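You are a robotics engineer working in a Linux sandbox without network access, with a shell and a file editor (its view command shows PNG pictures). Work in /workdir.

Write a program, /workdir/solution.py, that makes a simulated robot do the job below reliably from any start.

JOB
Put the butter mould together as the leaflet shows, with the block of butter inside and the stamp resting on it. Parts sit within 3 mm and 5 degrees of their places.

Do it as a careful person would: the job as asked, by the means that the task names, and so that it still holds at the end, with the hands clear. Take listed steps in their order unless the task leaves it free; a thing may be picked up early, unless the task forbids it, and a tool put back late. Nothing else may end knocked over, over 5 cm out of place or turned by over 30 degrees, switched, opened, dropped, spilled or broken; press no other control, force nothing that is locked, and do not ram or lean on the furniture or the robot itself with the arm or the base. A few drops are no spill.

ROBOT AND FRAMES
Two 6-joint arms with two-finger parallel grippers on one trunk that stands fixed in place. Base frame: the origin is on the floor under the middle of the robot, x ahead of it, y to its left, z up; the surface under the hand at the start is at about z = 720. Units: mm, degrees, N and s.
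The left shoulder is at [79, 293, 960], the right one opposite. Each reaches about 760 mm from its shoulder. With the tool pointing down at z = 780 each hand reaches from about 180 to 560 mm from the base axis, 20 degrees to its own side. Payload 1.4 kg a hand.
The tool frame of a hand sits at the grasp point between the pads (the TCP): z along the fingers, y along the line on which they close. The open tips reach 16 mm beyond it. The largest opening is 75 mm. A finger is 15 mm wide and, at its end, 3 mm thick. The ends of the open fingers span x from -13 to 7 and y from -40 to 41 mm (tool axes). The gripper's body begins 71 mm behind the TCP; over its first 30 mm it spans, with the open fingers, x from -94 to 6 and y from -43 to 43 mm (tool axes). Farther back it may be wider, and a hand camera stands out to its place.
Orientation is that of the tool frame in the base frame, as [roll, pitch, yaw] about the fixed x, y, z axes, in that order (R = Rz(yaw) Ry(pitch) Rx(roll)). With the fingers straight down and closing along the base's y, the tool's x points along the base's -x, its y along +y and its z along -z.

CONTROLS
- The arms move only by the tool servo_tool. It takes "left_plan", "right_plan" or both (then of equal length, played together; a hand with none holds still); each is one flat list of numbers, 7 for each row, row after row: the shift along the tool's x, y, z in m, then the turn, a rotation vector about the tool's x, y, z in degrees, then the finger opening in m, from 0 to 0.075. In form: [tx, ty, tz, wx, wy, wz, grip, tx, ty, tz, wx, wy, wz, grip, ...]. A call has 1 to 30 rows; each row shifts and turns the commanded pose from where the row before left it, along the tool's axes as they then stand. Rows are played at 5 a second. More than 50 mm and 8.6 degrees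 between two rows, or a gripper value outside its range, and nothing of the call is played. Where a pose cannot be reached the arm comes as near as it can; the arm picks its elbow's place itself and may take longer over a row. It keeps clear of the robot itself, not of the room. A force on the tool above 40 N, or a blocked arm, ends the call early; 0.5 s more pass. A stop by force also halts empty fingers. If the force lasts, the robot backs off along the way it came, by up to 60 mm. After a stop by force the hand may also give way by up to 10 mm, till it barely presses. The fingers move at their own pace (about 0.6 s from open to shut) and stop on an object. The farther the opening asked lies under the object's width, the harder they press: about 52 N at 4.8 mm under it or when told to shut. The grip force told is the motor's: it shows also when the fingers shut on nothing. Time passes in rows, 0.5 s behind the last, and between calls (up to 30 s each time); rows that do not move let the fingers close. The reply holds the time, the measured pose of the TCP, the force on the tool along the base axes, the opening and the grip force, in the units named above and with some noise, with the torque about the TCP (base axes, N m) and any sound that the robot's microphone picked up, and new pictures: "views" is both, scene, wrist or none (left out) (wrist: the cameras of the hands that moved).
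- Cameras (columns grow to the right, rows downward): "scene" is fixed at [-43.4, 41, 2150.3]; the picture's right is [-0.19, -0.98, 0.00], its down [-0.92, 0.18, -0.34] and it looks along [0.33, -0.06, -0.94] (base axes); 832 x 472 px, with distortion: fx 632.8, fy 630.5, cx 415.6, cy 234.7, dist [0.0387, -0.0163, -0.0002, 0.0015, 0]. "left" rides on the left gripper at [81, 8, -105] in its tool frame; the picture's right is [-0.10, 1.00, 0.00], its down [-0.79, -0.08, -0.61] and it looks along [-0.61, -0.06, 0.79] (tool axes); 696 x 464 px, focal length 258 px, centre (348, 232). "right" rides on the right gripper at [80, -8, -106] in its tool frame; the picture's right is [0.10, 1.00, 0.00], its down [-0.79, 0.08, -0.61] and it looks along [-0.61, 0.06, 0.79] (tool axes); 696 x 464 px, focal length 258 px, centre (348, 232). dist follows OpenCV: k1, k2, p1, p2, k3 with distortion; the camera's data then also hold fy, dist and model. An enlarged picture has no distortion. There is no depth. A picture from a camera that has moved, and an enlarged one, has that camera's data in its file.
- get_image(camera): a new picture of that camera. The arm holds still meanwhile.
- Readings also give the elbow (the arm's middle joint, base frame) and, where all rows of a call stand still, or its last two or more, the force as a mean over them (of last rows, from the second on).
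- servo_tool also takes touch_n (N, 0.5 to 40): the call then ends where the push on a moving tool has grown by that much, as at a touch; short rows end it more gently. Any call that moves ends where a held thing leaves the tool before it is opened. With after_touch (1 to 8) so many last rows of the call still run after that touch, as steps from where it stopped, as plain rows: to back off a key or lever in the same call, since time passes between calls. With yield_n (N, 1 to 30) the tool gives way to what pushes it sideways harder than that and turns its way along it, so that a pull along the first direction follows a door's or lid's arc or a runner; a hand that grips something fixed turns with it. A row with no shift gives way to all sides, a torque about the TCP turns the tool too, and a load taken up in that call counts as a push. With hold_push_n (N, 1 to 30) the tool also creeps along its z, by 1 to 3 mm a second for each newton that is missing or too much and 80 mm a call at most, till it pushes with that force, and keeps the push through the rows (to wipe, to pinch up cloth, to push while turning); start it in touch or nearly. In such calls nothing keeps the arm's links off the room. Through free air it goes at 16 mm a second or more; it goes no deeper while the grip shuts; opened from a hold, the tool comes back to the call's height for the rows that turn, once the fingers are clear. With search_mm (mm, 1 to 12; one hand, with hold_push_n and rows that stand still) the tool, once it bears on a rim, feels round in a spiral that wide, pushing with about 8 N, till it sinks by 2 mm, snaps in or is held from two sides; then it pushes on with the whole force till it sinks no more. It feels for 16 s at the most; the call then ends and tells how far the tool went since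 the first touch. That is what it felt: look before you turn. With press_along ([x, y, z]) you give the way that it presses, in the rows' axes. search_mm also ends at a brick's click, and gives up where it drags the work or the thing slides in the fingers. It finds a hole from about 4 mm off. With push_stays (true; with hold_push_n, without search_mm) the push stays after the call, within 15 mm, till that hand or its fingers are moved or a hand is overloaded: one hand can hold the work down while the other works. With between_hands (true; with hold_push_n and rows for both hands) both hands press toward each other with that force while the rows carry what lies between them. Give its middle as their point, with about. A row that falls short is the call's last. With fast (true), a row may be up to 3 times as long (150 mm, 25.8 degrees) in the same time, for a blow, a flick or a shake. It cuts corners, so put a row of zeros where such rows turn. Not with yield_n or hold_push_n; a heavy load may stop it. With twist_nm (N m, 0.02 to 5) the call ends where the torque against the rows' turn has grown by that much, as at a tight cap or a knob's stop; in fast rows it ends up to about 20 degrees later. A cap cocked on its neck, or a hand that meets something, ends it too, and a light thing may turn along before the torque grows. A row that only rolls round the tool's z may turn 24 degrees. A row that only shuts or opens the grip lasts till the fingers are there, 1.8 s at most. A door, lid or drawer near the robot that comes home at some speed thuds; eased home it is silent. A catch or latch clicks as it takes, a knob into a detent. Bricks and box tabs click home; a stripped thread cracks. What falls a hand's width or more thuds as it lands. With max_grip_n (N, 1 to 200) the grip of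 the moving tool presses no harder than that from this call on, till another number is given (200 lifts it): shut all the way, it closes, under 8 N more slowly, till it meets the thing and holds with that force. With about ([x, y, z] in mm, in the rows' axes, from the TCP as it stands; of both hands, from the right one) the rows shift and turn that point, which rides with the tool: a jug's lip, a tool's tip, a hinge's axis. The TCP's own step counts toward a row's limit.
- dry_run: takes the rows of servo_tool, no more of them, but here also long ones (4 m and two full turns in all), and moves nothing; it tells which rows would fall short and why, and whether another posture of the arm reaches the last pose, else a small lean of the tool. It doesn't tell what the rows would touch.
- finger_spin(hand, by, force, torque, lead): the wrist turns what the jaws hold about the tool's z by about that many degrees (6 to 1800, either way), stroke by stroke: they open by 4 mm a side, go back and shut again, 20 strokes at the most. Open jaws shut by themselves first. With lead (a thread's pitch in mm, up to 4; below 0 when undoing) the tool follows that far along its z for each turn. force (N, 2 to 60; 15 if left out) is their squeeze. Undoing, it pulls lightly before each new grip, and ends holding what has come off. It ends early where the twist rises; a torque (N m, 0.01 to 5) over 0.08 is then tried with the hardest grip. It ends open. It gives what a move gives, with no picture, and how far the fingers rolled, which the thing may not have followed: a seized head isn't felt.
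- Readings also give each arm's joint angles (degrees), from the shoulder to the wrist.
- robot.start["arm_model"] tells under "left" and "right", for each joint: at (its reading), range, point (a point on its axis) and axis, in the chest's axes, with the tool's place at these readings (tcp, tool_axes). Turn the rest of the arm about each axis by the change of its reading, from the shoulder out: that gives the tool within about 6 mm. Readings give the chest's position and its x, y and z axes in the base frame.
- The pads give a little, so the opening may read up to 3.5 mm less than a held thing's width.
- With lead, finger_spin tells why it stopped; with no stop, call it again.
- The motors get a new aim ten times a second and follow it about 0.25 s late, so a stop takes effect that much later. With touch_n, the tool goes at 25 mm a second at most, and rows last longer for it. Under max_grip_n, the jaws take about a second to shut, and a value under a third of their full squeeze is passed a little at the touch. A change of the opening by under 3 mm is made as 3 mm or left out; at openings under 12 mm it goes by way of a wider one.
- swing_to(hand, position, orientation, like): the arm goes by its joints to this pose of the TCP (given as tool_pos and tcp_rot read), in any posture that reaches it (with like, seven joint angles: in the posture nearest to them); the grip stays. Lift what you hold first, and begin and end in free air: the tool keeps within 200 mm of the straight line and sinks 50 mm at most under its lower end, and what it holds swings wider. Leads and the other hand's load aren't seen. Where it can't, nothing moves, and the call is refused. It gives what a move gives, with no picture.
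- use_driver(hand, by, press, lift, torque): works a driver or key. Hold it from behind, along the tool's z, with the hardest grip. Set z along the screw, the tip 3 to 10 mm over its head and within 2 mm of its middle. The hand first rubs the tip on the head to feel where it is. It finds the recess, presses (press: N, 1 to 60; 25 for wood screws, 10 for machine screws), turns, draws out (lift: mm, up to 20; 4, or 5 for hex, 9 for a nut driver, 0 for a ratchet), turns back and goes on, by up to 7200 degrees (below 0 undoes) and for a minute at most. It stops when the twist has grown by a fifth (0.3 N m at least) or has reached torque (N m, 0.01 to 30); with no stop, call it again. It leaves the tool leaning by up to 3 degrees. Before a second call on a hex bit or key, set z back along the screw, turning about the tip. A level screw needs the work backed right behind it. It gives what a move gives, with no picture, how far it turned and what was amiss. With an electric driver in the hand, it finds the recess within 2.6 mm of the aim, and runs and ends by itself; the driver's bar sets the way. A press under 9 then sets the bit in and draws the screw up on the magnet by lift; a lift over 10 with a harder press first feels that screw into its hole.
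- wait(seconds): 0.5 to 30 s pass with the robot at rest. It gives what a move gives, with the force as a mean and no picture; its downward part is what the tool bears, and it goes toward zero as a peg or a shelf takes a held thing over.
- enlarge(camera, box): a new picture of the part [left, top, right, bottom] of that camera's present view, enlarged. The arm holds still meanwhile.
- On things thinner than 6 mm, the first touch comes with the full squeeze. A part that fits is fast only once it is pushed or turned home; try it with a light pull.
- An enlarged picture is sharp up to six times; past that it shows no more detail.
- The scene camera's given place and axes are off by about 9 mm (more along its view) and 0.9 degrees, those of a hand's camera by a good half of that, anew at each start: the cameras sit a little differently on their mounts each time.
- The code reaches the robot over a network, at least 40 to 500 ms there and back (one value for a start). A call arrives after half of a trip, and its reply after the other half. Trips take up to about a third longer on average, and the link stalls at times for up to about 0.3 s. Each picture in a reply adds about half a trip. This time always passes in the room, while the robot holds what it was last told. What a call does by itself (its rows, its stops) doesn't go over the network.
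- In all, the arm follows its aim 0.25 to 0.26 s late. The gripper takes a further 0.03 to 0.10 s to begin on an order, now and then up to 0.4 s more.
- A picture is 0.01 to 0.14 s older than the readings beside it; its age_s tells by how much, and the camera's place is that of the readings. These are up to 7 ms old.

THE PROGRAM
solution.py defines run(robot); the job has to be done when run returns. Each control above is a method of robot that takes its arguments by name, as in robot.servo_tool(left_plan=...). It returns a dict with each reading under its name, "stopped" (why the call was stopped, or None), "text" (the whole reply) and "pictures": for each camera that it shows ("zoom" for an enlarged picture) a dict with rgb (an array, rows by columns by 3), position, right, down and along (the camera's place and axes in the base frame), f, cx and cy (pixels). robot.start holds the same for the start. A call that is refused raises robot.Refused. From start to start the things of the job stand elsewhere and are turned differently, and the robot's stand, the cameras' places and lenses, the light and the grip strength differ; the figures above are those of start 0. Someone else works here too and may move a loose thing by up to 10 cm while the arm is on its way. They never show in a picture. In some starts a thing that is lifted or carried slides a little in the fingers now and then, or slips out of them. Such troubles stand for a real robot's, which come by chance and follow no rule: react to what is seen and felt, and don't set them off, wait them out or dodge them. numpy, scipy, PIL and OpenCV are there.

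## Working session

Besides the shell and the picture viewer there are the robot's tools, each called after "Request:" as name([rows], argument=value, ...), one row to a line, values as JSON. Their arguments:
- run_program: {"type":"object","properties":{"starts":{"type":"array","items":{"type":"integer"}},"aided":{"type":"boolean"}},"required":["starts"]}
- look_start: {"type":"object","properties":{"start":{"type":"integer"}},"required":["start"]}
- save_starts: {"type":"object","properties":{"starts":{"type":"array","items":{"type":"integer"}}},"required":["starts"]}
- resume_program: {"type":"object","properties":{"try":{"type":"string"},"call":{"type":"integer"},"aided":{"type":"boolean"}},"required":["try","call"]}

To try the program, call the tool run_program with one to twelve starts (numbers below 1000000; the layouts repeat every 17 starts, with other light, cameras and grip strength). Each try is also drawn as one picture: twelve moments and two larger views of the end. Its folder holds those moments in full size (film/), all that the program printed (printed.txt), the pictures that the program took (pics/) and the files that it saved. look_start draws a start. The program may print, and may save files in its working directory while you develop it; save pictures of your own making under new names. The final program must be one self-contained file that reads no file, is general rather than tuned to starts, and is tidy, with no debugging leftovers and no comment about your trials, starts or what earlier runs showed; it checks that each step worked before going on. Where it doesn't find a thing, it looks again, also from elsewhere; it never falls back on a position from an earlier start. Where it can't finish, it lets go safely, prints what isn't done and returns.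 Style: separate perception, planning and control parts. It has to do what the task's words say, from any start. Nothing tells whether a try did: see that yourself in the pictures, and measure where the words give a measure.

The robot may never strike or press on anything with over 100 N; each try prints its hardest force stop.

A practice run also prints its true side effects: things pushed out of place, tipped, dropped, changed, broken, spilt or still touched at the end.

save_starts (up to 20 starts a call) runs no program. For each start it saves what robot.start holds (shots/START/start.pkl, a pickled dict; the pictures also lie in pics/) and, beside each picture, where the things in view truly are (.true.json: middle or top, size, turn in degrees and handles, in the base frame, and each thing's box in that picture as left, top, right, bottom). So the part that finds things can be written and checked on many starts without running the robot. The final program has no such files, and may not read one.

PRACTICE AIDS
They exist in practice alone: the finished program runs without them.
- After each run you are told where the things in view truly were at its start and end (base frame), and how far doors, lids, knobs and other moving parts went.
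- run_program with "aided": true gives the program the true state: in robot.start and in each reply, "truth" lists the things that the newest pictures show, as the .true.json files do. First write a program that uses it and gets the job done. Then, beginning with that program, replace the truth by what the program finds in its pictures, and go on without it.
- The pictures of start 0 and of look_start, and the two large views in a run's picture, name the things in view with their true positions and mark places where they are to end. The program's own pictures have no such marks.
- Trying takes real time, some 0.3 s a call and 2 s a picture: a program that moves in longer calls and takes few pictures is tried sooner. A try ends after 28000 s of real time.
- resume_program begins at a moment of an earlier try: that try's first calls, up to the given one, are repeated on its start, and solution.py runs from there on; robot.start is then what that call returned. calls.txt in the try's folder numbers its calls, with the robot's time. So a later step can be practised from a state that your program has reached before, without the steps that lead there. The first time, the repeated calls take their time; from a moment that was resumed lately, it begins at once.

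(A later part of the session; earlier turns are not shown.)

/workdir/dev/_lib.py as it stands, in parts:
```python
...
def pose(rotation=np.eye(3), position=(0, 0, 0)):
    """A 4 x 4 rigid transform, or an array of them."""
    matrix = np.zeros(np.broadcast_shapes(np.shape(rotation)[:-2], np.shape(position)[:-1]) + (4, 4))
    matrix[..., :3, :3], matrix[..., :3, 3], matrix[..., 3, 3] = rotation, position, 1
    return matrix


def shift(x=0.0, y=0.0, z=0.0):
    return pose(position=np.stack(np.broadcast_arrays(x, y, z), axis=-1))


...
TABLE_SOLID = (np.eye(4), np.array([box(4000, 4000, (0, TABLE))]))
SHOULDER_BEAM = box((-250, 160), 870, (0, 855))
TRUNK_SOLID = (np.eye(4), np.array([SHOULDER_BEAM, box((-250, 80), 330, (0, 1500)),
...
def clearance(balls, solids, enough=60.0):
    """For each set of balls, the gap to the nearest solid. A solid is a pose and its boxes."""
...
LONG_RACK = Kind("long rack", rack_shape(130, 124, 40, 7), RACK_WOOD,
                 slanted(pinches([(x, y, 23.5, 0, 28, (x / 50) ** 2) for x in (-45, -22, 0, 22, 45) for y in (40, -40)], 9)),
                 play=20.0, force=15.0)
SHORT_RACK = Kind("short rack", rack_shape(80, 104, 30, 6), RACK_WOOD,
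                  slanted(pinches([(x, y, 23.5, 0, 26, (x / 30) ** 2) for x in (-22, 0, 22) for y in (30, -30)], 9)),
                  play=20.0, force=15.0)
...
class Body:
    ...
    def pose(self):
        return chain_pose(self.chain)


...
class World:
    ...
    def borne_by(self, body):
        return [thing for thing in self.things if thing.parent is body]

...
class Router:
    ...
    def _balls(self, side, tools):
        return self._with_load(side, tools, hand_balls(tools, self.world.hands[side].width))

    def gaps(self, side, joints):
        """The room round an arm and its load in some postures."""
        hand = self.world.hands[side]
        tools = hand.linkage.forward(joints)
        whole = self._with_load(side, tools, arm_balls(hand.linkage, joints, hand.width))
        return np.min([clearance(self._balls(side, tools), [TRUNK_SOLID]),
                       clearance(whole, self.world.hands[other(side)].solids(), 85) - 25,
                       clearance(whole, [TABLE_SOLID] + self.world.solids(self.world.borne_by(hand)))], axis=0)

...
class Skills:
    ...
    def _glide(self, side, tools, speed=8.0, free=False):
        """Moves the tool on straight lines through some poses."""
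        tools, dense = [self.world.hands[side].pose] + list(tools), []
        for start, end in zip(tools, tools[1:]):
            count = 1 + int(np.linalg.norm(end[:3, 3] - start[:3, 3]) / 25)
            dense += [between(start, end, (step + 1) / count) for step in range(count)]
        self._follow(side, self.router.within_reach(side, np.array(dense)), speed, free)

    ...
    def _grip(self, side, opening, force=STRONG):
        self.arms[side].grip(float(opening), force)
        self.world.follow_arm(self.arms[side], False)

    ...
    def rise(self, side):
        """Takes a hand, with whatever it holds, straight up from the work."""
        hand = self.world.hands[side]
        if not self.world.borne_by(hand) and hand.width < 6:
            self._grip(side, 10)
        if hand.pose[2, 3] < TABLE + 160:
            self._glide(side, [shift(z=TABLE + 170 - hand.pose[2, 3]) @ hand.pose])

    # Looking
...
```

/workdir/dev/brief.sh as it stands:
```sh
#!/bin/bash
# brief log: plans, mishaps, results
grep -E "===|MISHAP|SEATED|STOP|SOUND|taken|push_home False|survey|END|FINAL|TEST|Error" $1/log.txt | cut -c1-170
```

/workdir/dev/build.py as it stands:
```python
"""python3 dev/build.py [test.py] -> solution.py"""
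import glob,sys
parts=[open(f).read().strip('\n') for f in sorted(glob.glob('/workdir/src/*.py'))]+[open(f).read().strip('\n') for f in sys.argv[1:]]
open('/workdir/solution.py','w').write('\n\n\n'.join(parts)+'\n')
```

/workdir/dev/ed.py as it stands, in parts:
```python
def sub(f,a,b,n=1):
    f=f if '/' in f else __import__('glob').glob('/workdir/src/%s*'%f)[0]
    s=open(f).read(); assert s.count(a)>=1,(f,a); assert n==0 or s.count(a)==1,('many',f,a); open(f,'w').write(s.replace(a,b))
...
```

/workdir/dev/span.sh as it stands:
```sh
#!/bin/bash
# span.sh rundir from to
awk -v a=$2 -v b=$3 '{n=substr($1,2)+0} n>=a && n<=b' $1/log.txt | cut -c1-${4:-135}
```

```bash
cd /workdir && cat src/40_world.py
```

```text
class JointLink(Link):
    """An arm. Its value is how far the true joint angles lie from the readings."""

    def __init__(self, linkage, reading):
        super().__init__(np.zeros(6))
        self.linkage, self.reading = linkage, reading

    def matrix(self):
        return self.linkage.forward(self.reading + self.value)

    def basis(self):
        return self.linkage.jacobian(self.reading + self.value)

    def moved(self, value, change):
        return value + change


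class Hand(Body):
    """What is believed about one arm and its fingers."""

    def __init__(self, side, link):
        super().__init__(side, None, link)
        self.linkage, self.width = link.linkage, FULL_OPENING

    @property
    def joints(self):
        return self.link.reading + self.link.value

    def solids(self, with_camera=True):
        return arm_solids(self.linkage, self.joints, self.width, with_camera)


# How freely a thing can shift (mm) and turn (degrees) where it is.
LYING = np.array([1, 1, 0.05, 0.02, 0.02, 0.6])
LEANING = np.array([1, 1, 1, 1.5, 1.5, 1])
TUMBLED = np.array([1, 1, 1, 2, 2, 2])
RACKED = np.array([1.5, 0.6, 0.15, 0.8, 0.15, 0.4])


class Thing(Body):
    """A thing of the job. Its parent is the hand, rack or base that bears it; None for the table."""

    def __init__(self, kind, link):
        super().__init__(kind.name, kind.shape, link)
        self.kind, self.freedom, self.seat, self.groove_votes = kind, LYING, None, 0.0
        self.lost, self.handled = True, False
        self.trail = np.zeros(3), np.inf    # where it was last known to be, and how far from there it is looked for

    @property
    def root(self):
        return self.parent if isinstance(self.parent, Thing) else self

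    @property
    def solid(self):
        return self.pose, self.shape.solid

    @property
    def corners(self):
        return apply(self.pose, self.shape.corners)

    @property
    def pivot(self):
        """The axes, in its own frame, to which its freedom refers."""
        if isinstance(self.parent, Hand):
            return inverse(self.link.value) @ shift(*PAD)
        return np.eye(4) if self.parent else pose(self.link.value[:3, :3].T)


def lying_pose(kind, place):
    """The pose on the table into which a thing sinks from a pose just over it."""
    rest = max(kind.rests, key=lambda rest: (place @ inverse(rest))[2, 2])
    level = place @ inverse(rest)
    return shift(level[0, 3], level[1, 3], TABLE) @ turn("z", heading(level)) @ rest


def is_seated(place, seat):
    return (offset(place, seat) < (3, 4)).all()


def grounded(shape, place):
    """A pose over the origin with the same rotation, and the shape's lowest corner at height 0."""
    rotation = pose(place[:3, :3])
    return shift(z=-apply(rotation, shape.corners)[:, 2].min()) @ rotation


def camera_pose(picture):
    left, _, right = np.linalg.svd(np.array([picture["right"], picture["down"], picture["along"]], float).T)
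    return pose(left @ right, picture["position"])


class World:
    """Where the things, the hands and the cameras are believed to be."""

    JOINT_ERROR = np.array([0.8, 1.2, 1.5, 2.2, 2.2, 2.2])
    GOOD_FIT, SURE_FIT, CLEAR_FIT, PLAIN_FIT = 0.5, 0.68, 0.75, 0.82
    FINEST_PIXEL = 0.28

    def __init__(self, robot, arms):
        self.robot, self.belief, self.rng = robot, Belief(), np.random.default_rng(0)
        pictures = robot.start["pictures"]
        chains = {"scene": [self.belief.add(Link(camera_pose(pictures["scene"])), (8, 8, 16, 1, 1, 1))]}
        self.hands, self.things, self.fixtures, self.ground = {}, [], [], np.zeros((0, 3))
        for side, arm in arms.items():
            link = self.belief.add(JointLink(arm.linkage, arm.joints), self.JOINT_ERROR)
            mount = Link(inverse(link.matrix()) @ camera_pose(pictures[side]))
            self.hands[side], chains[side] = Hand(side, link), [link, self.belief.add(mount, (4, 4, 7, 0.4, 0.4, 0.4))]
        self.cameras = {name: View(name, pictures[name], chain) for name, chain in chains.items()}
        for kind in (BASE, LONG_RACK, SHORT_RACK, HOOP, LEAFLET, BUTTER, STAMP, SLAB):
            thing = self._add(kind)
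            if kind in RACKS:
                board, spacing = RACKS[kind]
                for sign in (1, -1):
                    self.put(self._add(board), thing, shift(0, sign * spacing, RACK_FLOOR), RACKED, 1.5)
        self.base = self.all(BASE)[0]

    # What is where

    def _add(self, kind):
        self.things.append(Thing(kind, self.belief.add(Link(np.eye(4)), np.zeros(6))))
        return self.things[-1]

    def all(self, kind):
        return [thing for thing in self.things if thing.kind is kind]

    def known(self):
        return [thing for thing in self.things if not thing.root.lost]

    def lost(self):
        return [thing for thing in self.things if thing.lost]

    def borne_by(self, body):
        return [thing for thing in self.things if thing.parent is body]

    def held(self):
        return next((thing for thing in self.things if isinstance(thing.parent, Hand)), None)

    def known_near(self, thing):
        """The other things that can show in a close picture of one."""
        return [one for one in self.known() if one is not thing and np.linalg.norm((one.pose - thing.pose)[:3, 3]) < 180]

    def touching(self, thing):
        balls = placed_balls(thing.pose, thing.shape.balls)
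        return [one for one in self.known() if one is not thing and clearance(balls, [one.solid]) < 6]

    def family(self, thing):
        """A thing with what it stands in, and whatever else stands in that."""
        return [thing.root] + self.borne_by(thing.root)

    def loose_parts(self):
        """The parts that are not in their seats, in the order of the steps."""
        return [part for kind in STEPS for part in self.all(kind) if part.seat is None]

    def open_seats(self, kind):
        taken = [part.seat for part in self.all(kind)]
        return [index for index, seat in enumerate(kind.fit.seats) if not any(a is b for a in seat for b in taken)]

    def solids(self, without=()):
        return [thing.solid for thing in self.known() if thing not in without] + self.fixtures

    def occluders(self, camera, without=()):
        arms = [solid for side, hand in self.hands.items() for solid in hand.solids(side != camera)]
        return self.solids(without) + arms + [(np.eye(4), SHOULDER_BEAM[None])]

    def put(self, thing, parent, place, freedom, doubt=1.0):
        """Notes that a thing now lies at about `place` in its parent's frame."""
        thing.parent, thing.freedom, thing.lost, thing.seat = parent, np.asarray(freedom), False, None
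        thing.shape, thing.handled = thing.kind.shape, thing.handled or bool(thing.kind.fit) and isinstance(parent, Hand)
        if thing.kind.soft and isinstance(parent, Hand):
            thing.shape = thing.shape.squeezed(np.abs(place[1, :3]).argmax(), parent.width)
        self.belief.reset(thing.link, place)
        self.loosen(thing, doubt)

    def put_in_seat(self, part, seat):
        self.put(part, self.base, seat, part.kind.fit.slack)
        part.seat = seat

    def _note_if_seated(self, thing):
        """Allows for a part that has fallen, or was left, in a seat."""
        for index in self.open_seats(thing.kind) if thing.handled and not self.base.lost else ():
            for seat in thing.kind.fit.seats[index]:
                if is_seated(inverse(self.base.pose) @ thing.pose, seat):
                    self.put_in_seat(thing, seat)

    def turn_over(self, thing, axis, degrees):
        """Turns a thing's model about its middle; all that is known of its place is kept."""
        self.belief.attach(thing.link, thing.shape.turned(axis, degrees))
        self.loosen(thing, 1)

    def lose(self, thing):
        thing.trail = thing.pose[:3, 3], 200.0
        thing.parent, thing.lost, thing.seat = None, True, None
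        for member in self.family(thing):
            member.groove_votes *= member.seat is not None

    def loosen(self, thing, factor):
        self.belief.loosen(thing.link, factor * thing.freedom, thing.pivot)

    def jostle(self, thing, factor):
        """Allows for a thing having been pushed about, along with what is seated in it."""
        self.loosen(thing.root, factor)
        for member in self.borne_by(thing.root):
            if member.seat is None:
                self.loosen(member, 0.5)
            else:
                self.put_in_seat(member, member.seat)

    def follow_arm(self, arm, strained):
        """Takes an arm's new readings; the joints' errors change with its posture and its load."""
        hand = self.hands[arm.side]
        travel = np.abs(arm.joints - hand.link.reading)
        if travel.max() > 0.15:
            share = 0.1 + 0.1 * strained + 0.004 * (travel + travel.max())
            self.belief.loosen(hand.link, self.JOINT_ERROR * np.minimum(share, 0.6))
        hand.link.reading, hand.width = arm.joints, arm.width

    def note_ground(self):
        """Remembers where things have stood: between those places the table is known to be."""
        corners = np.vstack([self.ground] + [thing.corners for thing in self.known() if thing.parent is None])
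        self.ground = corners[corners[:, 2] < TABLE + 15]

    # Pictures

    def whole_view(self, camera):
        return View(camera, self.robot.get_image(camera=camera)["pictures"][camera], self.cameras[camera].chain)

    def close_view(self, camera, points, margin):
        """A new view, enlarged on some points with `margin` mm round them; None if they are out of sight."""
        whole = self.cameras[camera]
        seen = apply(inverse(whole.pose), points)
        pixels, pixel_size = whole.pixels(seen), max(np.median(seen[:, 2]), 50) / whole.focal[0]
        pad = 4 + margin / pixel_size
        low, high = np.maximum(pixels.min(axis=0) - pad, 0), np.minimum(pixels.max(axis=0) + pad, whole.size)
        if (high - low).min() < 8 or seen[:, 2].max() < 50:
            return None
        size = np.maximum(high - low, whole.size * np.clip(self.FINEST_PIXEL / pixel_size, 1 / 6, 1))
        low = np.clip((low + high - size) / 2, 0, whole.size - size)
        reply = self.robot.enlarge(camera=camera, box=[int(edge) for edge in np.r_[low, low + size]])
        return View(camera, reply["pictures"]["zoom"], whole.chain)

    def calibrate(self, view):
        """Finds how a hand's camera sits on its mount, from the fingers that it sees."""
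        hand, prior = self.hands[view.camera], self.belief.save()
        fingers = Body("fingers", FingerOutline(hand.width), hand.link)
        (share, _), = fit_edges(self.belief, view, [fingers], list, self.rng)
        if share < self.SURE_FIT:
            self.belief.restore(prior)
        self.belief.loosen(view.chain[1], (0.3, 0.3, 0.4, 0.1, 0.1, 0.1))
        return share >= self.SURE_FIT

    def _fit_once(self, view, things):
        supports, prior = {}, self.belief.save()
        while things:
            results = fit_edges(self.belief, view, things, lambda: self.occluders(view.camera), self.rng)
            supports.update({thing: share if count >= 15 else None for thing, (share, count) in zip(things, results)})
            good = [thing for thing in things if supports[thing] is None or supports[thing] >= self.GOOD_FIT]
            if len(good) == len(things):
                break
            self.belief.restore(prior)
            things = good
        return supports

    def fit(self, view, things):
        """Fits things to a view. Gives each one's support, or None where too little of it is in sight.

        Things that fit badly get a second chance with more freedom.
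        """
        self.belief.loosen(view.chain[-1], (0.05, 0.05, 0.05, 0.02, 0.02, 0.02))
        prior = self.belief.save()
        supports = self._fit_once(view, things)
        doubtful = [thing for thing in things if supports[thing] is not None and supports[thing] < self.SURE_FIT]
        if doubtful:
            first = self.belief.save()
            self.belief.restore(prior)
            for thing in doubtful:
                self.loosen(thing, 5)
            if view.camera in self.hands:
                self.belief.loosen(view.chain[0], 0.3 * self.JOINT_ERROR)
            second = self._fit_once(view, things)
            gains = {thing: (second[thing] or 0) - support for thing, support in supports.items() if support is not None}
            if sum(gains.values()) > 0.15 and any((second[thing] or 0) > self.SURE_FIT for thing in doubtful):
                return second
            self.belief.restore(first)
        return supports

    def _view_of(self, camera, things, focus=None):
        """A close view of some things, or of some points among them, as wide as the doubt about their places needs."""
        doubt = max(self.belief.spread(thing.chain, self.cameras[camera].chain)[:3].max() for thing in things)
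        focus = np.vstack([thing.corners for thing in things]) if focus is None else focus
        return self.close_view(camera, focus, 8 + 2 * doubt)

    def look(self, camera, things, focus=None):
        """Takes a close picture of some things and brings the belief up to date with it."""
        view = self._view_of(camera, things, focus)
        if view is None:
            return dict.fromkeys(things)
        supports = self.fit(view, things)
        for thing in things:
            if thing.kind is SIDE_BOARD and thing is not self.held() and (supports[thing] or 0) > self.GOOD_FIT:
                self._check_grooves(view, thing)
        return supports

    def _check_grooves(self, view, board):
        """Turns a side board's model round if the pictures, taken together, show the grooves on its other face."""
        board.groove_votes += groove_evidence(view, board.pose, self.occluders(view.camera, [board]))
        if board.groove_votes < -2:
            board.groove_votes *= -1
            self.turn_over(board, "z", 180)
            board.seat = None

    # Searching

    def colour_views(self, cameras):
        return [ColourMaps(self.whole_view(camera), self.occluders(camera)) for camera in cameras]

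    def _template(self, thing, rest):
        return Template([(thing.kind, rest)] + [(one.kind, rest @ one.link.value) for one in self.borne_by(thing)], self.rng)

    def _standing_places(self, thing, pictures):
        rest = thing.kind.rests[0]
        template, ranked = self._template(thing, rest), []
        for colours in pictures:
            colours.discount(self.occluders(colours.view.camera))
            ranked += [(score, (colours, place @ rest)) for score, place in template.likely_places(colours, self.rng)]
        return [candidate for score, candidate in sorted(ranked, key=lambda pair: -pair[0]) if score > 0.5]

    def _tumbled_places(self, part, pictures):
        layers = [([TABLE_SOLID], TABLE_TOP)] + [([one.solid], one.kind.material) for one in self.known() if one is not part]
        silhouettes = [Silhouette(colours, layers + [(self.occluders(colours.view.camera, self.things), WHITE)])
                       for colours in pictures]
        return tumbled_places(part.kind, silhouettes, *part.trail, self.rng)

    def _candidates(self, thing, pictures):
        """What the colours suggest for a lost thing: the picture, a pose, and the thing's freedom there."""
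        if not thing.handled:
            for source, place in distinct(self._standing_places(thing, pictures), thing.shape)[:6]:
                yield source, place, LEANING if thing.kind in (BUTTER, LEAFLET) else LYING
        elif not self.base.lost:
            for index in self.open_seats(thing.kind):
                yield pictures[0], self.base.pose @ thing.kind.fit.seats[index][0], 0.3 * LYING
        if thing.kind.fit and len(pictures) > 1:
            for source, place in distinct(self._tumbled_places(thing, pictures), thing.shape)[:8]:
                yield source, place, TUMBLED

    def _rating(self, thing, colours, supports):
        """How well the edges and the colours of a picture bear out a thing on the table; None if it is out of sight."""
        family, rest = self.family(thing), grounded(thing.shape, thing.pose)
        shares = [supports[member] for member in family if supports[member] is not None]
        match = self._template(thing, rest).match(colours, thing.pose @ inverse(rest), [member.solid for member in family],
                                                  self.occluders(colours.view.camera, family))
        return math.sqrt(np.mean(shares) * match) if shares and match is not None else None

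    def _try_place(self, thing, source, place, freedom, pictures):
        """Fits a thing to all pictures, beginning at a place that one of them suggests; rates the outcome."""
        family, ratings = self.family(thing), []
        self.put(thing, None, place, freedom, 5)
        self.belief.loosen(thing.link, (80, 80, 0, 0, 0, 4), thing.pivot)
        self.belief.sighted(thing.chain, source.view.chain, 5 + np.ptp(thing.shape.corners) / 60)
        for colours in sorted(pictures, key=lambda picture: picture is not source):
            prior = self.belief.save()
            rating = self._rating(thing, colours, self._fit_once(colours.view, family))
            ratings += [] if rating is None else [rating]
            if not ratings or ratings[0] < self.GOOD_FIT:
                return 0.0
            if colours is not source and (rating or 0) < self.SURE_FIT:
                self.belief.restore(prior)
        room = clearance(placed_balls(thing.pose, thing.shape.balls), self.solids(family))
        return (sum(ratings) + 0.5 * self.SURE_FIT) / (len(ratings) + 0.5) if room > -6 else 0.0

    def confirm(self, thing, cameras):
        """Rates a find on close pictures. These also tell it from poses that look the same from afar, and if it lies flat."""
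        family, found, trials = self.family(thing), (thing.freedom, self.belief.save()), []
        views = list(filter(None, (self._view_of(camera, family) for camera in cameras)))
        for twin, flat in itertools.product((None, *thing.kind.twins), {False, thing.freedom is TUMBLED}):
            thing.freedom = found[0]
            self.belief.restore(found[1])
            if twin:
                self.turn_over(thing, *twin)
            if thing.kind.reversible and thing.pose[:3, 2] @ (-0.5, 0, 1) < -0.1:
                self.turn_over(thing, "y", 180)
            if flat and (offset(lying_pose(thing.kind, thing.pose), thing.pose) > (18, 12)).any():
                continue
            if flat:
                self.put(thing, None, lying_pose(thing.kind, thing.pose), LYING, 5)
            supports = [share for share in (self.fit(view, family)[thing] for view in views) if share is not None] or [0]
            favour = abs(thing.pose[2, 2]) * (0.03 if thing.handled else 0.4) + 0.05 * flat + 0.02 * (not twin)
            trials.append((np.mean(supports) + favour, np.mean(sorted(supports)[-2:]), thing.freedom, self.belief.save()))
        _, support, thing.freedom, state = max(trials, key=lambda trial: trial[0])
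        self.belief.restore(state)
        return support

    def find(self, thing, pictures, least=0.0):
        """Looks for a lost thing in pictures of one moment."""
        prior, trials = self.belief.save(), []
        for source, place, freedom in self._candidates(thing, pictures):
            rating = self._try_place(thing, source, place, freedom, pictures)
            trials.append((rating, source, freedom, self.belief.save()))
            self.belief.restore(prior)
            if rating > self.PLAIN_FIT:
                break
        least_afar, least_close = (self.GOOD_FIT, self.CLEAR_FIT) if thing.handled else (self.SURE_FIT, self.GOOD_FIT)
        for rating, source, thing.freedom, state in sorted(trials, key=lambda trial: -trial[0])[:2]:
            self.belief.restore(state)
            cameras = [colours.view.camera for colours in pictures if thing.kind.fit or colours is source]
            if rating > max(least, least_afar) and self.confirm(thing, cameras) > least_close:
                self._note_if_seated(thing)
                return True
        self.belief.restore(prior)
        thing.lost, thing.trail = True, (thing.trail[0], 1.15 * thing.trail[1])
        return False

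    def _line_up(self, colours):
        """Fits a picture to the known things and rates them. If they don't fit, what was learnt of the arm is dropped."""
        view, known = colours.view, self.known()
        for last_try in (view.camera not in self.hands, True):
            prior, supports = self.belief.save(), self.fit(view, known)
            ratings = {thing: self._rating(thing, colours, supports) for thing in known if thing.parent is None}
            ratings = {thing: rating for thing, rating in ratings.items() if rating is not None}
            if ratings and np.percentile(list(ratings.values()), 75) > self.CLEAR_FIT:
                return ratings
            self.belief.restore(prior)
            if last_try or not ratings:
                return {}
            self.belief.reset(view.chain[0], np.zeros(6))
            self.belief.loosen(view.chain[0], self.JOINT_ERROR)

    def _reconsider(self, thing, pictures, ratings):
        """Gives up a place that no picture bears out. One that they bear out only fairly well may yield to a better."""
        if np.mean(ratings) > self.PLAIN_FIT - 0.04:
            return
        freedom = thing.freedom
        self.lose(thing)
        if max(ratings) > self.GOOD_FIT and not self.find(thing, pictures, np.mean(ratings) + 0.05):
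            thing.freedom, thing.lost = freedom, False

    def survey(self):
        """Checks the known things and finds what it can. The scene camera's plain finds line the other cameras up."""
        pictures = self.colour_views(self.cameras)
        for thing in self.lost():
            if thing.kind in (BASE, HOOP, *RACKS):
                self.find(thing, pictures[:1], self.CLEAR_FIT)
        ratings = [self._line_up(colours) for colours in pictures]
        for thing in self.known():
            self._reconsider(thing, pictures, [each[thing] for each in ratings if thing in each] or [1])
        for thing in self.lost():
            self.find(thing, pictures)
        share, place = max((pail_place(colours.view) for colours in pictures), key=lambda pair: pair[0])
        if share > 0.35:
            self.fixtures = [(place, PAIL)]
```

```bash
cd /workdir && cat dev/ed.py && cat dev/all_plan.sh dev/all_detect.sh dev/resume.sh && sh dev/brief.sh runs/053_start1026 | cut -c1-200 | head -40
```

```text
def sub(f,a,b,n=1):
    f=f if '/' in f else __import__('glob').glob('/workdir/src/%s*'%f)[0]
    s=open(f).read(); assert s.count(a)>=1,(f,a); assert n==0 or s.count(a)==1,('many',f,a); open(f,'w').write(s.replace(a,b))
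def cut(f,a,b,new):
    """replace from a up to (not including) b"""
    f=f if '/' in f else __import__('glob').glob('/workdir/src/%s*'%f)[0]
    s=open(f).read(); i=s.index(a); j=s.index(b,i) if b else len(s); open(f,'w').write(s[:i]+new+s[j:])
cd /workdir/dev; export OMP_NUM_THREADS=1 OPENBLAS_NUM_THREADS=1
timeout 560 python3 t_plan.py 17 18 19 20 21 22 23 24 25 > /tmp/a.txt 2>&1 & sleep 1; timeout 560 python3 t_plan.py 26 27 28 29 30 31 32 33 > /tmp/b.txt 2>&1; wait; cat /tmp/a.txt /tmp/b.txt
cd /workdir/dev; export OMP_NUM_THREADS=1 OPENBLAS_NUM_THREADS=1
timeout 550 python3 t_detect.py 17 18 19 20 21 22 23 24 25 > /tmp/a.txt & sleep 1; timeout 550 python3 t_detect.py 26 27 28 29 30 31 32 33 > /tmp/b.txt; wait; cat /tmp/a.txt /tmp/b.txt
#!/bin/bash
# dev/resume.sh runs/NNN/state_XXX.pkl [extra files]
f=$1; shift
echo "RESUME='$(base64 -w0 $f)'" > /tmp/resume_data.py
python3 /workdir/dev/build.py dev/harness.py /tmp/resume_data.py "$@"
[19 8s]  survey 21 lost []
[19 8s] === PLAN side board left cost 2.3 [  3.   -0.6  61.   -0.   -9.4 179.8] SEAT [ -0.  -33.5]
[41 77s]  taken, width 11.2 N 60.1 in hand [-0.8 -0.1 -0.2  0.1  0.4 -0.1]
[59 112s]  SEATED side board
[59 112s] === PLAN long rack left cost 4.0 [  1.9 -40.5  29.9 -15.6  -7.  178.8] TABLE [530.1 303.8] [118.6   2.1] z
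[80 178s] MISHAP the fingers did not close on the long rack in take
[85 191s]  survey 46 lost []
[85 191s] === PLAN long rack left cost 5.8 [ -0.4 -40.5  30.2 -46.3  -6.8 172.6] TABLE [529.6 281.8] [125.6   3.6] z
[96 243s] MISHAP the fingers did not close on the long rack in take
[101 255s]  survey 55 lost []
[101 255s] === PLAN long rack left cost 7.2 [-26.9 -40.4  28.1   4.5 -20.   -0.8] TABLE [537.6 301.7] [117.5   3.7] z
[122 332s] MISHAP the fingers did not close on the long rack in take
[127 342s]  survey 65 lost []
[127 342s] === PLAN long rack left cost 8.1 [-20.1 -40.5  29.9 -15.6  -7.  178.8] TABLE [550.1 275.8] [110.1   1.1] z
[138 397s] MISHAP the fingers did not close on the long rack in take
[143 409s]  survey 74 lost []
[143 409s] === PLAN long rack left cost 9.2 [-48.  -40.9  29.4   9.    0.    0. ] TABLE [520.2 280.7] [140.9   0.4] z
[162 481s] MISHAP the fingers did not close on the long rack in take
[167 492s]  survey 83 lost []
[167 492s] === PLAN long rack left cost 11.0 [-19.  -40.9  29.4  -0.  -14.1 179.4] TABLE [533.7 300.8] [128.8   2.1] z
[178 548s] MISHAP the fingers did not close on the long rack in take
[180 561s] END real 970 s cpu 196 s
```

```bash
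cd /workdir/dev && python3 - <<'EOF'
from ed import *
sub('26','(x, y, 23.5, 0, 28,','(x, y, 25.5, 0, 28,')
sub('26','(x, y, 23.5, 0, 26,','(x, y, 25.5, 0, 26,')
sub('26','play=20.0, force=15.0','play=14.0, force=15.0',0)
sub('25','SHOULDER_BEAM = box((-250, 160), 870, (0, 855))','SHOULDER_BEAM = box((-250, 162), 870, (0, 855))')
sub('60','''    def gaps(self, side, joints):''','''    def off_trunk(self, side, room=30.0):
        """The pose to which a tool has to move ahead to be well clear of the trunk."""
        tool = self.world.hands[side].pose
        return shift(room - clearance(self._balls(side, tool), [TRUNK_SOLID], room)) @ tool

    def gaps(self, side, joints):''')
sub('80','''        """Takes a hand, with whatever it holds, straight up from the work."""
        hand = self.world.hands[side]
        if not self.world.borne_by(hand) and hand.width < 6:
            self._grip(side, 10)
        if hand.pose[2, 3] < TABLE + 160:
            self._glide(side, [shift(z=TABLE + 170 - hand.pose[2, 3]) @ hand.pose])
''','''        """Takes a hand, with whatever it holds, clear of the trunk and straight up from the work."""
        hand, clear = self.world.hands[side], self.router.off_trunk(side)
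        if not self.world.borne_by(hand) and hand.width < 6:
            self._grip(side, 10)
        if clear[2, 3] < TABLE + 160:
            self._glide(side, shift(z=(0, TABLE + 170 - clear[2, 3])) @ clear)
''')
EOF
cd .. && printf 'MAXCALLS=900\n' > /tmp/cap.py; cat dev/harness.py | head -120; ls runs/053_start1039/state_*
```

```text
import pickle,time,os,traceback
np.set_printoptions(precision=1,suppress=True,linewidth=200)
LOG=open('log.txt','w',buffering=1); COUNT=[0]; CALLS=[0]; STATE={'t':0,'truth':{}}
def log(*a): print('[%d %.0fs]'%(CALLS[0],STATE['t']),*a,file=LOG)
NAMES={'base':'butter mould base','side board':'grooved side board','end board':'dark end board','hoop':'mould hoop','butter':'block of cold butter','stamp':'butter stamp','slab':'butter slab','long rack':'long board rack','short rack':'short board rack'}
SHORT={'base':'B','side board':'S','end board':'E','hoop':'H','butter':'Bu','stamp':'St','slab':'Sl','long rack':'LR','short rack':'SR','leaflet':'Lf'}
class Spy:
    def __init__(s,r): s._r=r; s.start=r.start; s.Refused=r.Refused
    def __getattr__(s,n):
        f=getattr(s._r,n)
        def g(**k):
            if CALLS[0]>=globals().get('MAXCALLS',700): raise Enough()
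            CALLS[0]+=1; out=f(**k); STATE['t']=out.get('time_s',STATE['t'])
            if out.get('truth'): new={t['name'] for t in out['truth']}; STATE['truth']=list(out['truth'])+[t for t in STATE['truth'] if t['name'] not in new]
            if out.get('stopped') or any('out of reach' in x for x in out): log('STOP',n,out.get('stopped'),[(x,out[x]) for x in out if 'reach' in x])
            snd=[(x,out[x]) for x in out if 'sound' in x or 'heard' in x or 'micro' in x]
            if snd: log('SOUND',snd)
            return out
        return g
def truth_error(w,th):
    T=[t for t in STATE['truth'] if t['name']==NAMES.get(th.name)]; B=[t for t in STATE['truth'] if t['name']==NAMES['base']]
    if not T: return ''
    mid=lambda x:apply(x.pose,(x.shape.corners.min(0)+x.shape.corners.max(0))/2)
    c=mid(th); t=min(T,key=lambda t:np.linalg.norm(c-t['centre'])); e=c-t['centre']
    if B and th is not w.base and not w.base.lost and np.linalg.norm(c-mid(w.base))<170: return '<%.0f,%.0f,%.0f>'%tuple(e-(mid(w.base)-B[0]['centre']))
    return '(%.0f,%.0f,%.0f)'%tuple(e)
def overlay(world,view,bodies,text):
    im=np.clip(view.image,0,255).astype(np.uint8)[...,::-1].copy(); bodies=[b for b in bodies if not b.root.lost]
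    if bodies:
        for u in EdgeSamples(world.belief,view,bodies,world.occluders(view.camera)).pixel: cv2.circle(im,tuple(np.int32(u*16)),12,(255,255,0),-1,cv2.LINE_AA,4)
    cv2.rectangle(im,(0,0),(8*len(text),18),(0,0,0),-1); cv2.putText(im,text,(4,14),0,0.45,(255,255,255),1)
    cv2.imwrite('ov_%03d.jpg'%COUNT[0],im,[cv2.IMWRITE_JPEG_QUALITY,80])
def wrap(cls,name,before=None,after=None):
    f=getattr(cls,name)
    def g(self,*a,**k):
        if before: before(self,*a,**k)
        try: r=f(self,*a,**k)
        except Mishap as e:
            if not getattr(e,'logged',0): e.logged=1; log('MISHAP',e,'in',name)
            raise
        if after: after(self,r,*a,**k)
        return r
    setattr(cls,name,g)
import io,zlib,base64
def known_objects():
    table={}
    for n,v in list(globals().items()):
        if isinstance(v,type) and v.__module__==World.__module__ or n in('Carry','Holds'): table['c:'+n]=v
        if isinstance(v,Kind):
            table['k:'+v.name]=v; table['s:'+v.name]=v.shape
            if v.fit:
                for i,seat in enumerate(v.fit.seats):
                    for j,p in enumerate(seat): table['p:%s:%d:%d'%(v.name,i,j)]=p
    return table
def dumps(obj,keep=None):
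    ids={id(v):k for k,v in known_objects().items()}
    class P(pickle.Pickler):
        def persistent_id(s,o):
            if isinstance(o,Spy): return 'robot'
            if isinstance(o,np.ndarray) and o.ndim==3 and o.size>200000:
                return ('img',cv2.imencode('.png',np.clip(o+.5,0,255).astype(np.uint8))[1].tobytes()) if any(o is k for k in (keep if isinstance(keep,list) else [keep])) else 'none'
            return ids.get(id(o))
    b=io.BytesIO(); P(b,4).dump(obj); return zlib.compress(b.getvalue(),1)
def loads(data,robot=None):
    table=dict(known_objects(),robot=robot,none=None)
    class U(pickle.Unpickler):
        def persistent_load(s,k): return cv2.imdecode(np.frombuffer(k[1],np.uint8),1).astype(np.float32) if isinstance(k,tuple) else table[k]
    return U(io.BytesIO(zlib.decompress(data))).load()
DUMPS=[0]
def before_fit(self,view,bodies): STATE['before']=self.belief.save()
def after_fit(self,sup,view,bodies):
    if globals().get('DUMPALL') or DUMPS[0]<30 and any(v is not None and v<0.68 and (b.seat is None or v<0.5) for b,v in sup.items()):
        DUMPS[0]+=1; now=self.belief.save(); self.belief.restore(STATE['before'])
        open('fit_%03d.pkl'%(COUNT[0]+1),'wb').write(dumps((self,view,bodies,STATE['truth']),view.image)); self.belief.restore(now)
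    COUNT[0]+=1; s=' '.join('%s=%s'%(SHORT[b.name],'-' if v is None else '%.2f'%v) for b,v in sup.items())
    overlay(self,view,bodies,f'{COUNT[0]} {view.camera} {s}')
    log('   look',COUNT[0],view.camera[0],s,' '.join(SHORT[b.name]+truth_error(self,b) for b in (bodies[:1]+bodies[1:][-1:]) if truth_error(self,b)))
wrap(World,'fit',before=before_fit,after=after_fit)
wrap(World,'find',after=lambda s,r,th,*a:log(' find',th.name,r,th.pose[:3,3] if r else '','%.0f tilt %.0f'%(heading(th.pose),tilt(th.pose)) if r else '',truth_error(s,th) if r else ''))
wrap(World,'colour_views',after=lambda s,r,c:STATE.update(pics=r))
def after_survey(self,r):
    log(' pail',[f[0][:2,3] for f in self.fixtures])
    for p in STATE['pics']: COUNT[0]+=1; overlay(self,p.view,self.known(),f'{COUNT[0]} survey {p.view.camera}')
    log(' survey',COUNT[0],'lost',[t.name for t in self.lost()])
wrap(World,'survey',after=after_survey)
wrap(World,'_check_grooves',before=lambda s,v,b:STATE.update(votes=b.groove_votes,ev=groove_evidence(v,b.pose,s.occluders(v.camera,[b]))),after=lambda s,r,v,b:b.seat is None and log('     grooves',v.camera[0],s.things.index(b),'%.1f %+.1f'%(STATE['votes'],STATE['ev'])))
wrap(World,'calibrate',after=lambda s,r,v:log('calibrate',v.camera,r))
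def show(c):
    if c is None or c.thing is None: return str(c and 'NO WAY')
    return '%s %s cost %.1f %s %s'%(c.thing.name,c.side,c.cost,'' if c.taken is None else to_twist(c.taken@DOWN),'SEAT %s'%c.seat[:2,3] if c.seat is not None else '%s %s %s %s'%('SHOVE' if c.held is None else 'TABLE',c.place[:2,3],offset(c.place,c.thing.pose),'xyz'[np.abs(c.place[2,:3]).argmax()]))+(' THEN '+show(c.sequel) if c.sequel else '')
wrap(Planner,'next_carry',after=lambda s,r:log('=== PLAN',show(r)))
wrap(Planner,'onward',after=lambda s,r,*a,**k:log('=== ONWARD',show(r)))
wrap(Skills,'take',after=lambda s,r,c:log(' taken, width',s.held_width,'N',s.arms[c.side].reply[c.side+'_grasp_force'],'in hand',to_twist(c.held@c.thing.link.value)))
def rel(s,r,side,part,seat): log('  REL',to_twist(inverse(seat)@inverse(s.world.base.pose)@part.pose),'base',s.world.base.pose[:2,3],'%.1f'%heading(s.world.base.pose))
wrap(Skills,'_see_mould',after=rel)
for n in ('_land','_feel_along','let_go','_check_seated','rise','deliver','_centre'): wrap(Skills,n,before=lambda s,*a,n=n,**k:log(' >',n))
wrap(Skills,'_push_home',after=lambda s,r,*a:log(' > push_home',r))
wrap(Skills,'_check_seated',after=lambda s,r,p,*a:log(' SEATED',p.name))
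wrap(Skills,'travel'); wrap(Job,'_advance',before=lambda s:open('state_%03d.pkl'%CALLS[0],'wb').write(dumps((s,CALLS[0],COUNT[0]))))
MOVES=[]
def before_follow(s,path,speed=30.0,free=True,**k): MOVES.append(dict(side=s.side,path=np.array(path),speed=speed,free=free,q0=s.joints.copy(),aim0=s.aim.copy(),droop=s.drag.state.T.ravel().copy(),dir0=s.direction.copy()))
def after_follow(s,r,*a,**k): MOVES[-1].update(call=CALLS[0],q=s.joints.copy(),aim=s.aim.copy(),dir=s.direction.copy(),done=r,force=s.reply[s.side+'_contact_force'],torque=s.reply[s.side+'_ft_torque'],width=s.width,by=[f.name for f in traceback.extract_stack() if f.name not in('g','_follow','after_follow')][-2:])
wrap(Arm,'follow',before=before_follow,after=after_follow)
def before_find(self,thing,pictures,*a):
    STATE['trials']=[]
    if thing.handled and len(pictures)>1 and STATE.setdefault('finds',0)<14:
        STATE['finds']+=1; open('find_%03d.pkl'%CALLS[0],'wb').write(dumps((self,thing,[p.view for p in pictures],STATE['truth']),[p.view.image for p in pictures]))
wrap(World,'find',before=before_find,after=lambda s,r,th,*a:th.handled and log('     ratings',' '.join(STATE['trials'])))
wrap(World,'_try_place',after=lambda s,r,th,src,pl,fr,p:STATE['trials'].append('%s%s%.0f'%('T' if fr[3]==2 else '',src.view.camera[0],100*r)))
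class Enough(BaseException): pass
_run=run
def run(robot):
    t=time.time()
    try:
        if 'RESUME' in globals():
            job,CALLS[0],COUNT[0]=loads(base64.b64decode(RESUME),Spy(robot)); job.mishaps.clear(); job.world.__dict__.setdefault('fixtures',[]); job.run()
        else: _run(Spy(robot))
    except Enough: print('ENOUGH')
    except Exception: log(traceback.format_exc()); print('CRASH',traceback.format_exc()[-600:])
    try:
runs/053_start1039/state_000.pkl
runs/053_start1039/state_081.pkl
runs/053_start1039/state_103.pkl
runs/053_start1039/state_147.pkl
runs/053_start1039/state_206.pkl
runs/053_start1039/state_252.pkl
runs/053_start1039/state_283.pkl
runs/053_start1039/state_330.pkl
runs/053_start1039/state_335.pkl
runs/053_start1039/state_350.pkl
runs/053_start1039/state_368.pkl
runs/053_start1039/state_369.pkl
runs/053_start1039/state_370.pkl
runs/053_start1039/state_371.pkl
runs/053_start1039/state_372.pkl
```

```bash
cd /workdir && sh dev/resume.sh runs/053_start1039/state_368.pkl /tmp/cap.py
```

```text
(no output)
```

Request:
resume_program(try="053_start1039", call=368)

```text
start 1039: the program ran to its end; ended at 1046 s after 90 calls; force stops 0; side effects: none; picture: runs/056_start1039/film.png
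truly, at the start (base frame, mm): butter mould base middle [629.0, -29.0, 731.0], turned -108.0 degrees; grooved side board middle [780.0, 175.0, 763.0], turned -167.0 degrees; dark end board middle [510.0, 117.0, 758.0], turned -97.0 degrees; grooved side board middle [762.0, 253.0, 763.0], turned -167.0 degrees; dark end board middle [517.0, 177.0, 758.0], turned -97.0 degrees; mould hoop middle [400.0, -368.0, 728.0], turned 131.0 degrees; block of cold butter middle [364.0, -94.0, 751.0], turned -41.0 degrees; butter stamp middle [207.0, -198.0, 749.0], turned -137.0 degrees; butter slab middle [328.0, -35.0, 725.0], turned -122.0 degrees; short board rack middle [513.0, 147.0, 732.0], turned -7.0 degrees
truly, at the end (base frame, mm): butter mould base middle [626.0, -29.0, 731.0], turned -107.0 degrees; grooved side board middle [658.0, -39.0, 767.0], turned -107.0 degrees; dark end board middle [610.0, -78.0, 772.0], turned -107.0 degrees; grooved side board middle [594.0, -19.0, 767.0], turned 73.0 degrees; dark end board middle [642.0, 21.0, 772.0], turned -107.0 degrees; mould hoop middle [626.0, -29.0, 794.0], turned 73.0 degrees; block of cold butter middle [626.0, -29.0, 765.0], turned 72.0 degrees; butter stamp middle [626.0, -28.0, 817.0], turned 73.0 degrees; whey pail middle [494.0, -639.0, 790.0], turned -131.0 degrees; short board rack middle [513.0, 147.0, 732.0], turned -7.0 degrees
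Planning anew: the right arm has no free way
The mould is put together.
```

```bash
cd /workdir && sh dev/brief.sh runs/056_start1039 | cut -c1-200; sh dev/resume.sh runs/053_start1026/state_059.pkl /tmp/cap.py
```

```text
[372 842s] === ONWARD stamp right cost 2.6 [  1.7  -1.7  54.1  15.7  37.9 -43.1] TABLE [ 360.4 -354.4] [247.2  88.8] z
[372 842s] MISHAP the right arm has no free way in travel
[372 842s] === ONWARD stamp right cost 2.6 [  1.7  -1.7  54.1  15.7  37.9 -43.1] TABLE [ 339.5 -324.1] [252.8 120.5] z
[383 895s]  survey 187 lost []
[383 895s] === PLAN stamp right cost 1.8 [  4.4  -4.4  50.7  46.7 -19.3 128.3] SEAT [0. 0.]
[395 918s]  taken, width 28.7 N 51.2 in hand [ 0.1  0.3 -0.9  0.2 -0.  -0. ]
[453 1036s]  SEATED stamp
[453 1036s] === PLAN None
[458 1043s] END real 503 s cpu 76 s
```

Request:
resume_program(try="053_start1026", call=59)

```text
start 1026: the program ran to its end; ended at 815 s after 329 calls; force stops 0; side effects: none; picture: runs/057_start1026/film.png
truly, at the start (base frame, mm): butter mould base middle [443.0, 58.0, 731.0], turned 149.0 degrees; grooved side board middle [688.0, 313.0, 763.0], turned -77.0 degrees; dark end board middle [322.0, 254.0, 758.0], turned -93.0 degrees; grooved side board middle [610.0, 295.0, 763.0], turned -77.0 degrees; dark end board middle [325.0, 314.0, 758.0], turned -93.0 degrees; mould hoop middle [344.0, -379.0, 728.0], turned -69.0 degrees; block of cold butter middle [590.0, -128.0, 743.0], turned 140.0 degrees; butter stamp middle [550.0, -258.0, 749.0], turned 62.0 degrees; short board rack middle [323.0, 284.0, 732.0], turned -3.0 degrees; butter slab middle [349.0, -198.0, 725.0], turned -93.0 degrees; long board rack middle [649.0, 304.0, 732.0], turned -77.0 degrees
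truly, at the end (base frame, mm): butter mould base middle [440.0, 59.0, 731.0], turned 149.0 degrees; grooved side board middle [456.0, 88.0, 767.0], turned -32.0 degrees; dark end board middle [483.0, 32.0, 772.0], turned -32.0 degrees; grooved side board middle [422.0, 31.0, 767.0], turned 148.0 degrees; dark end board middle [394.0, 86.0, 772.0], turned -32.0 degrees; mould hoop middle [439.0, 60.0, 794.0], turned -32.0 degrees; block of cold butter middle [440.0, 60.0, 765.0], turned 149.0 degrees; butter stamp middle [438.0, 61.0, 817.0], turned -32.0 degrees; short board rack middle [323.0, 284.0, 732.0], turned -4.0 degrees; butter slab middle [349.0, -198.0, 725.0], turned -93.0 degrees; long board rack middle [640.0, 307.0, 732.0], turned -76.0 degrees
Planning anew: the hoop is not where it was
The mould is put together.
```

```bash
cd /workdir; sh dev/brief.sh runs/057_start1026 | cut -c1-200; sh dev/span.sh runs/056_start1039 383 453 160
```

```text
[59 0s] === PLAN long rack left cost 3.5 [  1.9 -40.5  31.9 -15.6  -7.  178.8] TABLE [530.1 303.8] [118.6   2.1] z
[73 167s]  taken, width 27.9 N 16.7 in hand [ 0.7  0.  -0.3  0.   0.1  0. ]
[79 182s] === PLAN side board left cost 0.5 [ -4.   -0.3  60.4   3.  -10.   -0.3] SEAT [ 0.  33.5]
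[96 218s]  taken, width 11.2 N 59.9 in hand [ 1.5  0.4  0.6  0.5 -0.  -0.1]
[118 261s]  SEATED side board
[118 261s] === PLAN end board left cost 0.0 [-3.  0. 52.  0.  0.  0.] SEAT [-52.   0.]
[131 284s]  taken, width 9.0 N 60.1 in hand [ 1.9  0.2  0.6  0.3 -0.3 -0.1]
[160 341s]  SEATED end board
[160 341s] === PLAN end board left cost 2.3 [-3.  0. 52.  0.  0.  0.] SEAT [52.  0.]
[172 364s]  taken, width 9.0 N 59.7 in hand [ 2.1 -0.1 -0.6 -0.   0.6  0. ]
[216 457s]  SEATED end board
[216 457s] === PLAN hoop right cost 3.5 [-73.1  -4.   22.4   7.9  -7.9  89.8] SEAT [0. 0.]
[224 474s] MISHAP the hoop is not where it was in take
[230 485s]  survey 108 lost []
[230 485s] === PLAN hoop right cost 3.6 [ 73.1   4.   22.4  -7.9  -7.9 -89.8] SEAT [0. 0.]
[242 511s]  taken, width 10.9 N 59.6 in hand [ 0.3  1.9 -1.2  0.4 -0.1 -0. ]
[267 561s]  SEATED hoop
[267 561s] === PLAN butter right cost 5.0 [ 0.4  0.  51.7  0.  30.   0. ] SEAT [0. 0.]
[287 606s]  taken, width 46.9 N 9.1 in hand [-1.9  0.1  2.1  0.   0.3 -0. ]
[330 683s]  SEATED butter
[330 683s] === PLAN stamp right cost 0.4 [ -4.2  -2.4  52.6   5.2 -19.5  29.7] SEAT [0. 0.]
[344 711s]  taken, width 28.6 N 60.2 in hand [ 0.9  0.5  0.9 -0.1  0.   0.4]
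[366 759s]  SEATED stamp
[366 759s] === PLAN long rack left cost 3.8 [  1.9 -40.5  31.9 -15.6  -7.  178.8] TABLE [649.6 301.3] [120.2   0.9] z
[377 788s]  taken, width 28.1 N 17.0 in hand [ 0.8 -0.1  1.6  0.   0.2  0. ]
[383 804s] === PLAN None
[388 812s] END real 1314 s cpu 53 s
[383 895s]    look 182 s B=0.87 LR=0.74 S=0.90 S=0.96 SR=0.92 E=1.00 E=0.96 H=0.93 Lf=1.00 Bu=1.00 St=0.87 Sl=0.86 
[383 895s]    look 183 l B=0.87 LR=0.76 S=0.90 S=0.97 SR=0.98 E=0.93 E=0.97 H=0.99 Lf=0.83 Bu=1.00 St=1.00 Sl=0.93 
[383 895s]    look 184 r B=0.76 LR=0.86 S=0.95 S=0.97 SR=0.99 E=0.69 E=0.87 H=0.97 Lf=1.00 Bu=1.00 St=0.99 Sl=0.78 
[383 895s]  pail [array([ 494., -634.])]
[383 895s]  survey 187 lost []
[383 895s] === PLAN stamp right cost 1.8 [  4.4  -4.4  50.7  46.7 -19.3 128.3] SEAT [0. 0.]
[386 904s]    look 188 r St=0.74 
[388 906s]    look 189 r St=0.69 
[391 912s]    look 190 r St=0.70 
[395 918s]    look 191 r St=0.68 
[395 918s]  taken, width 28.7 N 51.2 in hand [ 0.1  0.3 -0.9  0.2 -0.  -0. ]
[395 918s]  > deliver
[397 924s]    look 192 l B=0.81 S=0.98 S=0.98 E=0.97 E=0.96 H=0.98 Bu=1.00 St=0.66 
[398 924s]    look 193 r B=0.84 S=0.96 S=0.93 E=- E=0.80 H=0.84 Bu=1.00 St=0.85 
[398 924s]   REL [ -6.5 -12.7  45.6  -1.   -0.5   1.2] base [628.8 -24.2] 73.1
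[398 924s]  > _land
[408 951s]    look 194 l B=0.84 S=1.00 S=0.99 E=0.95 E=0.97 H=0.97 Bu=1.00 St=0.67 
[409 951s]    look 195 r B=0.93 S=0.95 S=0.97 E=1.00 E=0.84 H=0.82 Bu=- St=0.76 
[409 951s]   REL [-3.6  2.3 30.8  4.9  3.3 -0.2] base [628.8 -24.2] 73.0
[417 969s]    look 196 l B=0.82 S=0.98 S=1.00 E=0.98 E=0.85 H=0.98 Bu=- St=0.76 
[418 969s]    look 197 r B=0.88 S=0.93 S=0.98 E=- E=0.79 H=0.83 Bu=- St=0.89 
[418 969s]   REL [-0.6  0.8 16.4  4.5  2.4  0.3] base [628.8 -24.2] 73.0
[428 992s]    look 198 l B=0.80 S=0.98 S=1.00 E=0.91 E=0.97 H=0.99 Bu=- St=0.76 
[429 992s]    look 199 r B=0.83 S=0.80 S=1.00 E=- E=0.69 H=0.97 Bu=- St=0.83 
[429 992s]   REL [-3.3  1.9 16.7  5.7  3.5 -0.2] base [628.8 -24.2] 73.0
[431 996s]    look 200 l B=0.84 S=0.99 S=0.99 E=0.95 E=0.91 H=0.96 Bu=- St=0.74 
[432 996s]    look 201 r B=0.77 S=0.86 S=0.99 E=- E=0.83 H=0.80 Bu=- St=0.83 
[432 996s]   REL [-2.3  0.3 17.3  4.4  3.1  0.3] base [628.8 -24.2] 73.0
[432 996s]  > _feel_along
[434 1005s]    look 202 l B=0.82 S=0.98 S=1.00 E=0.91 E=1.00 H=0.93 Bu=- St=1.00 
[435 1005s]    look 203 r B=0.76 S=0.91 S=0.84 E=0.94 E=0.87 H=0.75 Bu=- St=0.99 
[435 1005s]   REL [-2.1  0.5  2.1  0.6 -0.2  0.1] base [628.7 -24.1] 73.0
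[435 1005s]  > push_home True
[435 1005s]  > _centre
[445 1026s]    look 204 l B=0.86 S=1.00 S=0.98 E=0.99 E=1.00 H=0.89 Bu=- St=1.00 
[446 1026s]    look 205 r B=0.89 S=0.93 S=0.98 E=1.00 E=0.81 H=0.96 Bu=- St=0.95 
[446 1026s]   REL [-1.8 -0.1  4.1 -0.1  0.1  0.1] base [628.6 -24.1] 73.0
[448 1030s]    look 206 l B=0.85 S=1.00 S=0.99 E=0.97 E=1.00 H=0.98 Bu=- St=1.00 
[449 1030s]    look 207 r B=0.92 S=0.96 S=0.98 E=0.94 E=0.82 H=0.72 Bu=- St=0.83 
[449 1030s]   REL [-0.7 -0.1  3.1  0.1  0.1 -0. ] base [628.7 -24.2] 73.0
[449 1030s]  > push_home True
[449 1030s]  > let_go
[451 1036s]  > _check_seated
[452 1036s]    look 208 l B=0.86 S=1.00 S=0.99 E=0.95 E=1.00 H=0.88 Bu=- St=1.00 
[453 1036s]    look 209 r B=0.88 S=0.93 S=0.95 E=0.99 E=0.56 H=0.91 Bu=- St=1.00 
[453 1036s]   REL [-1.  -0.1  1.9  0.1  0.1  0.2] base [628.7 -24.2] 73.0
[453 1036s]  SEATED stamp
[453 1036s] === PLAN None
```

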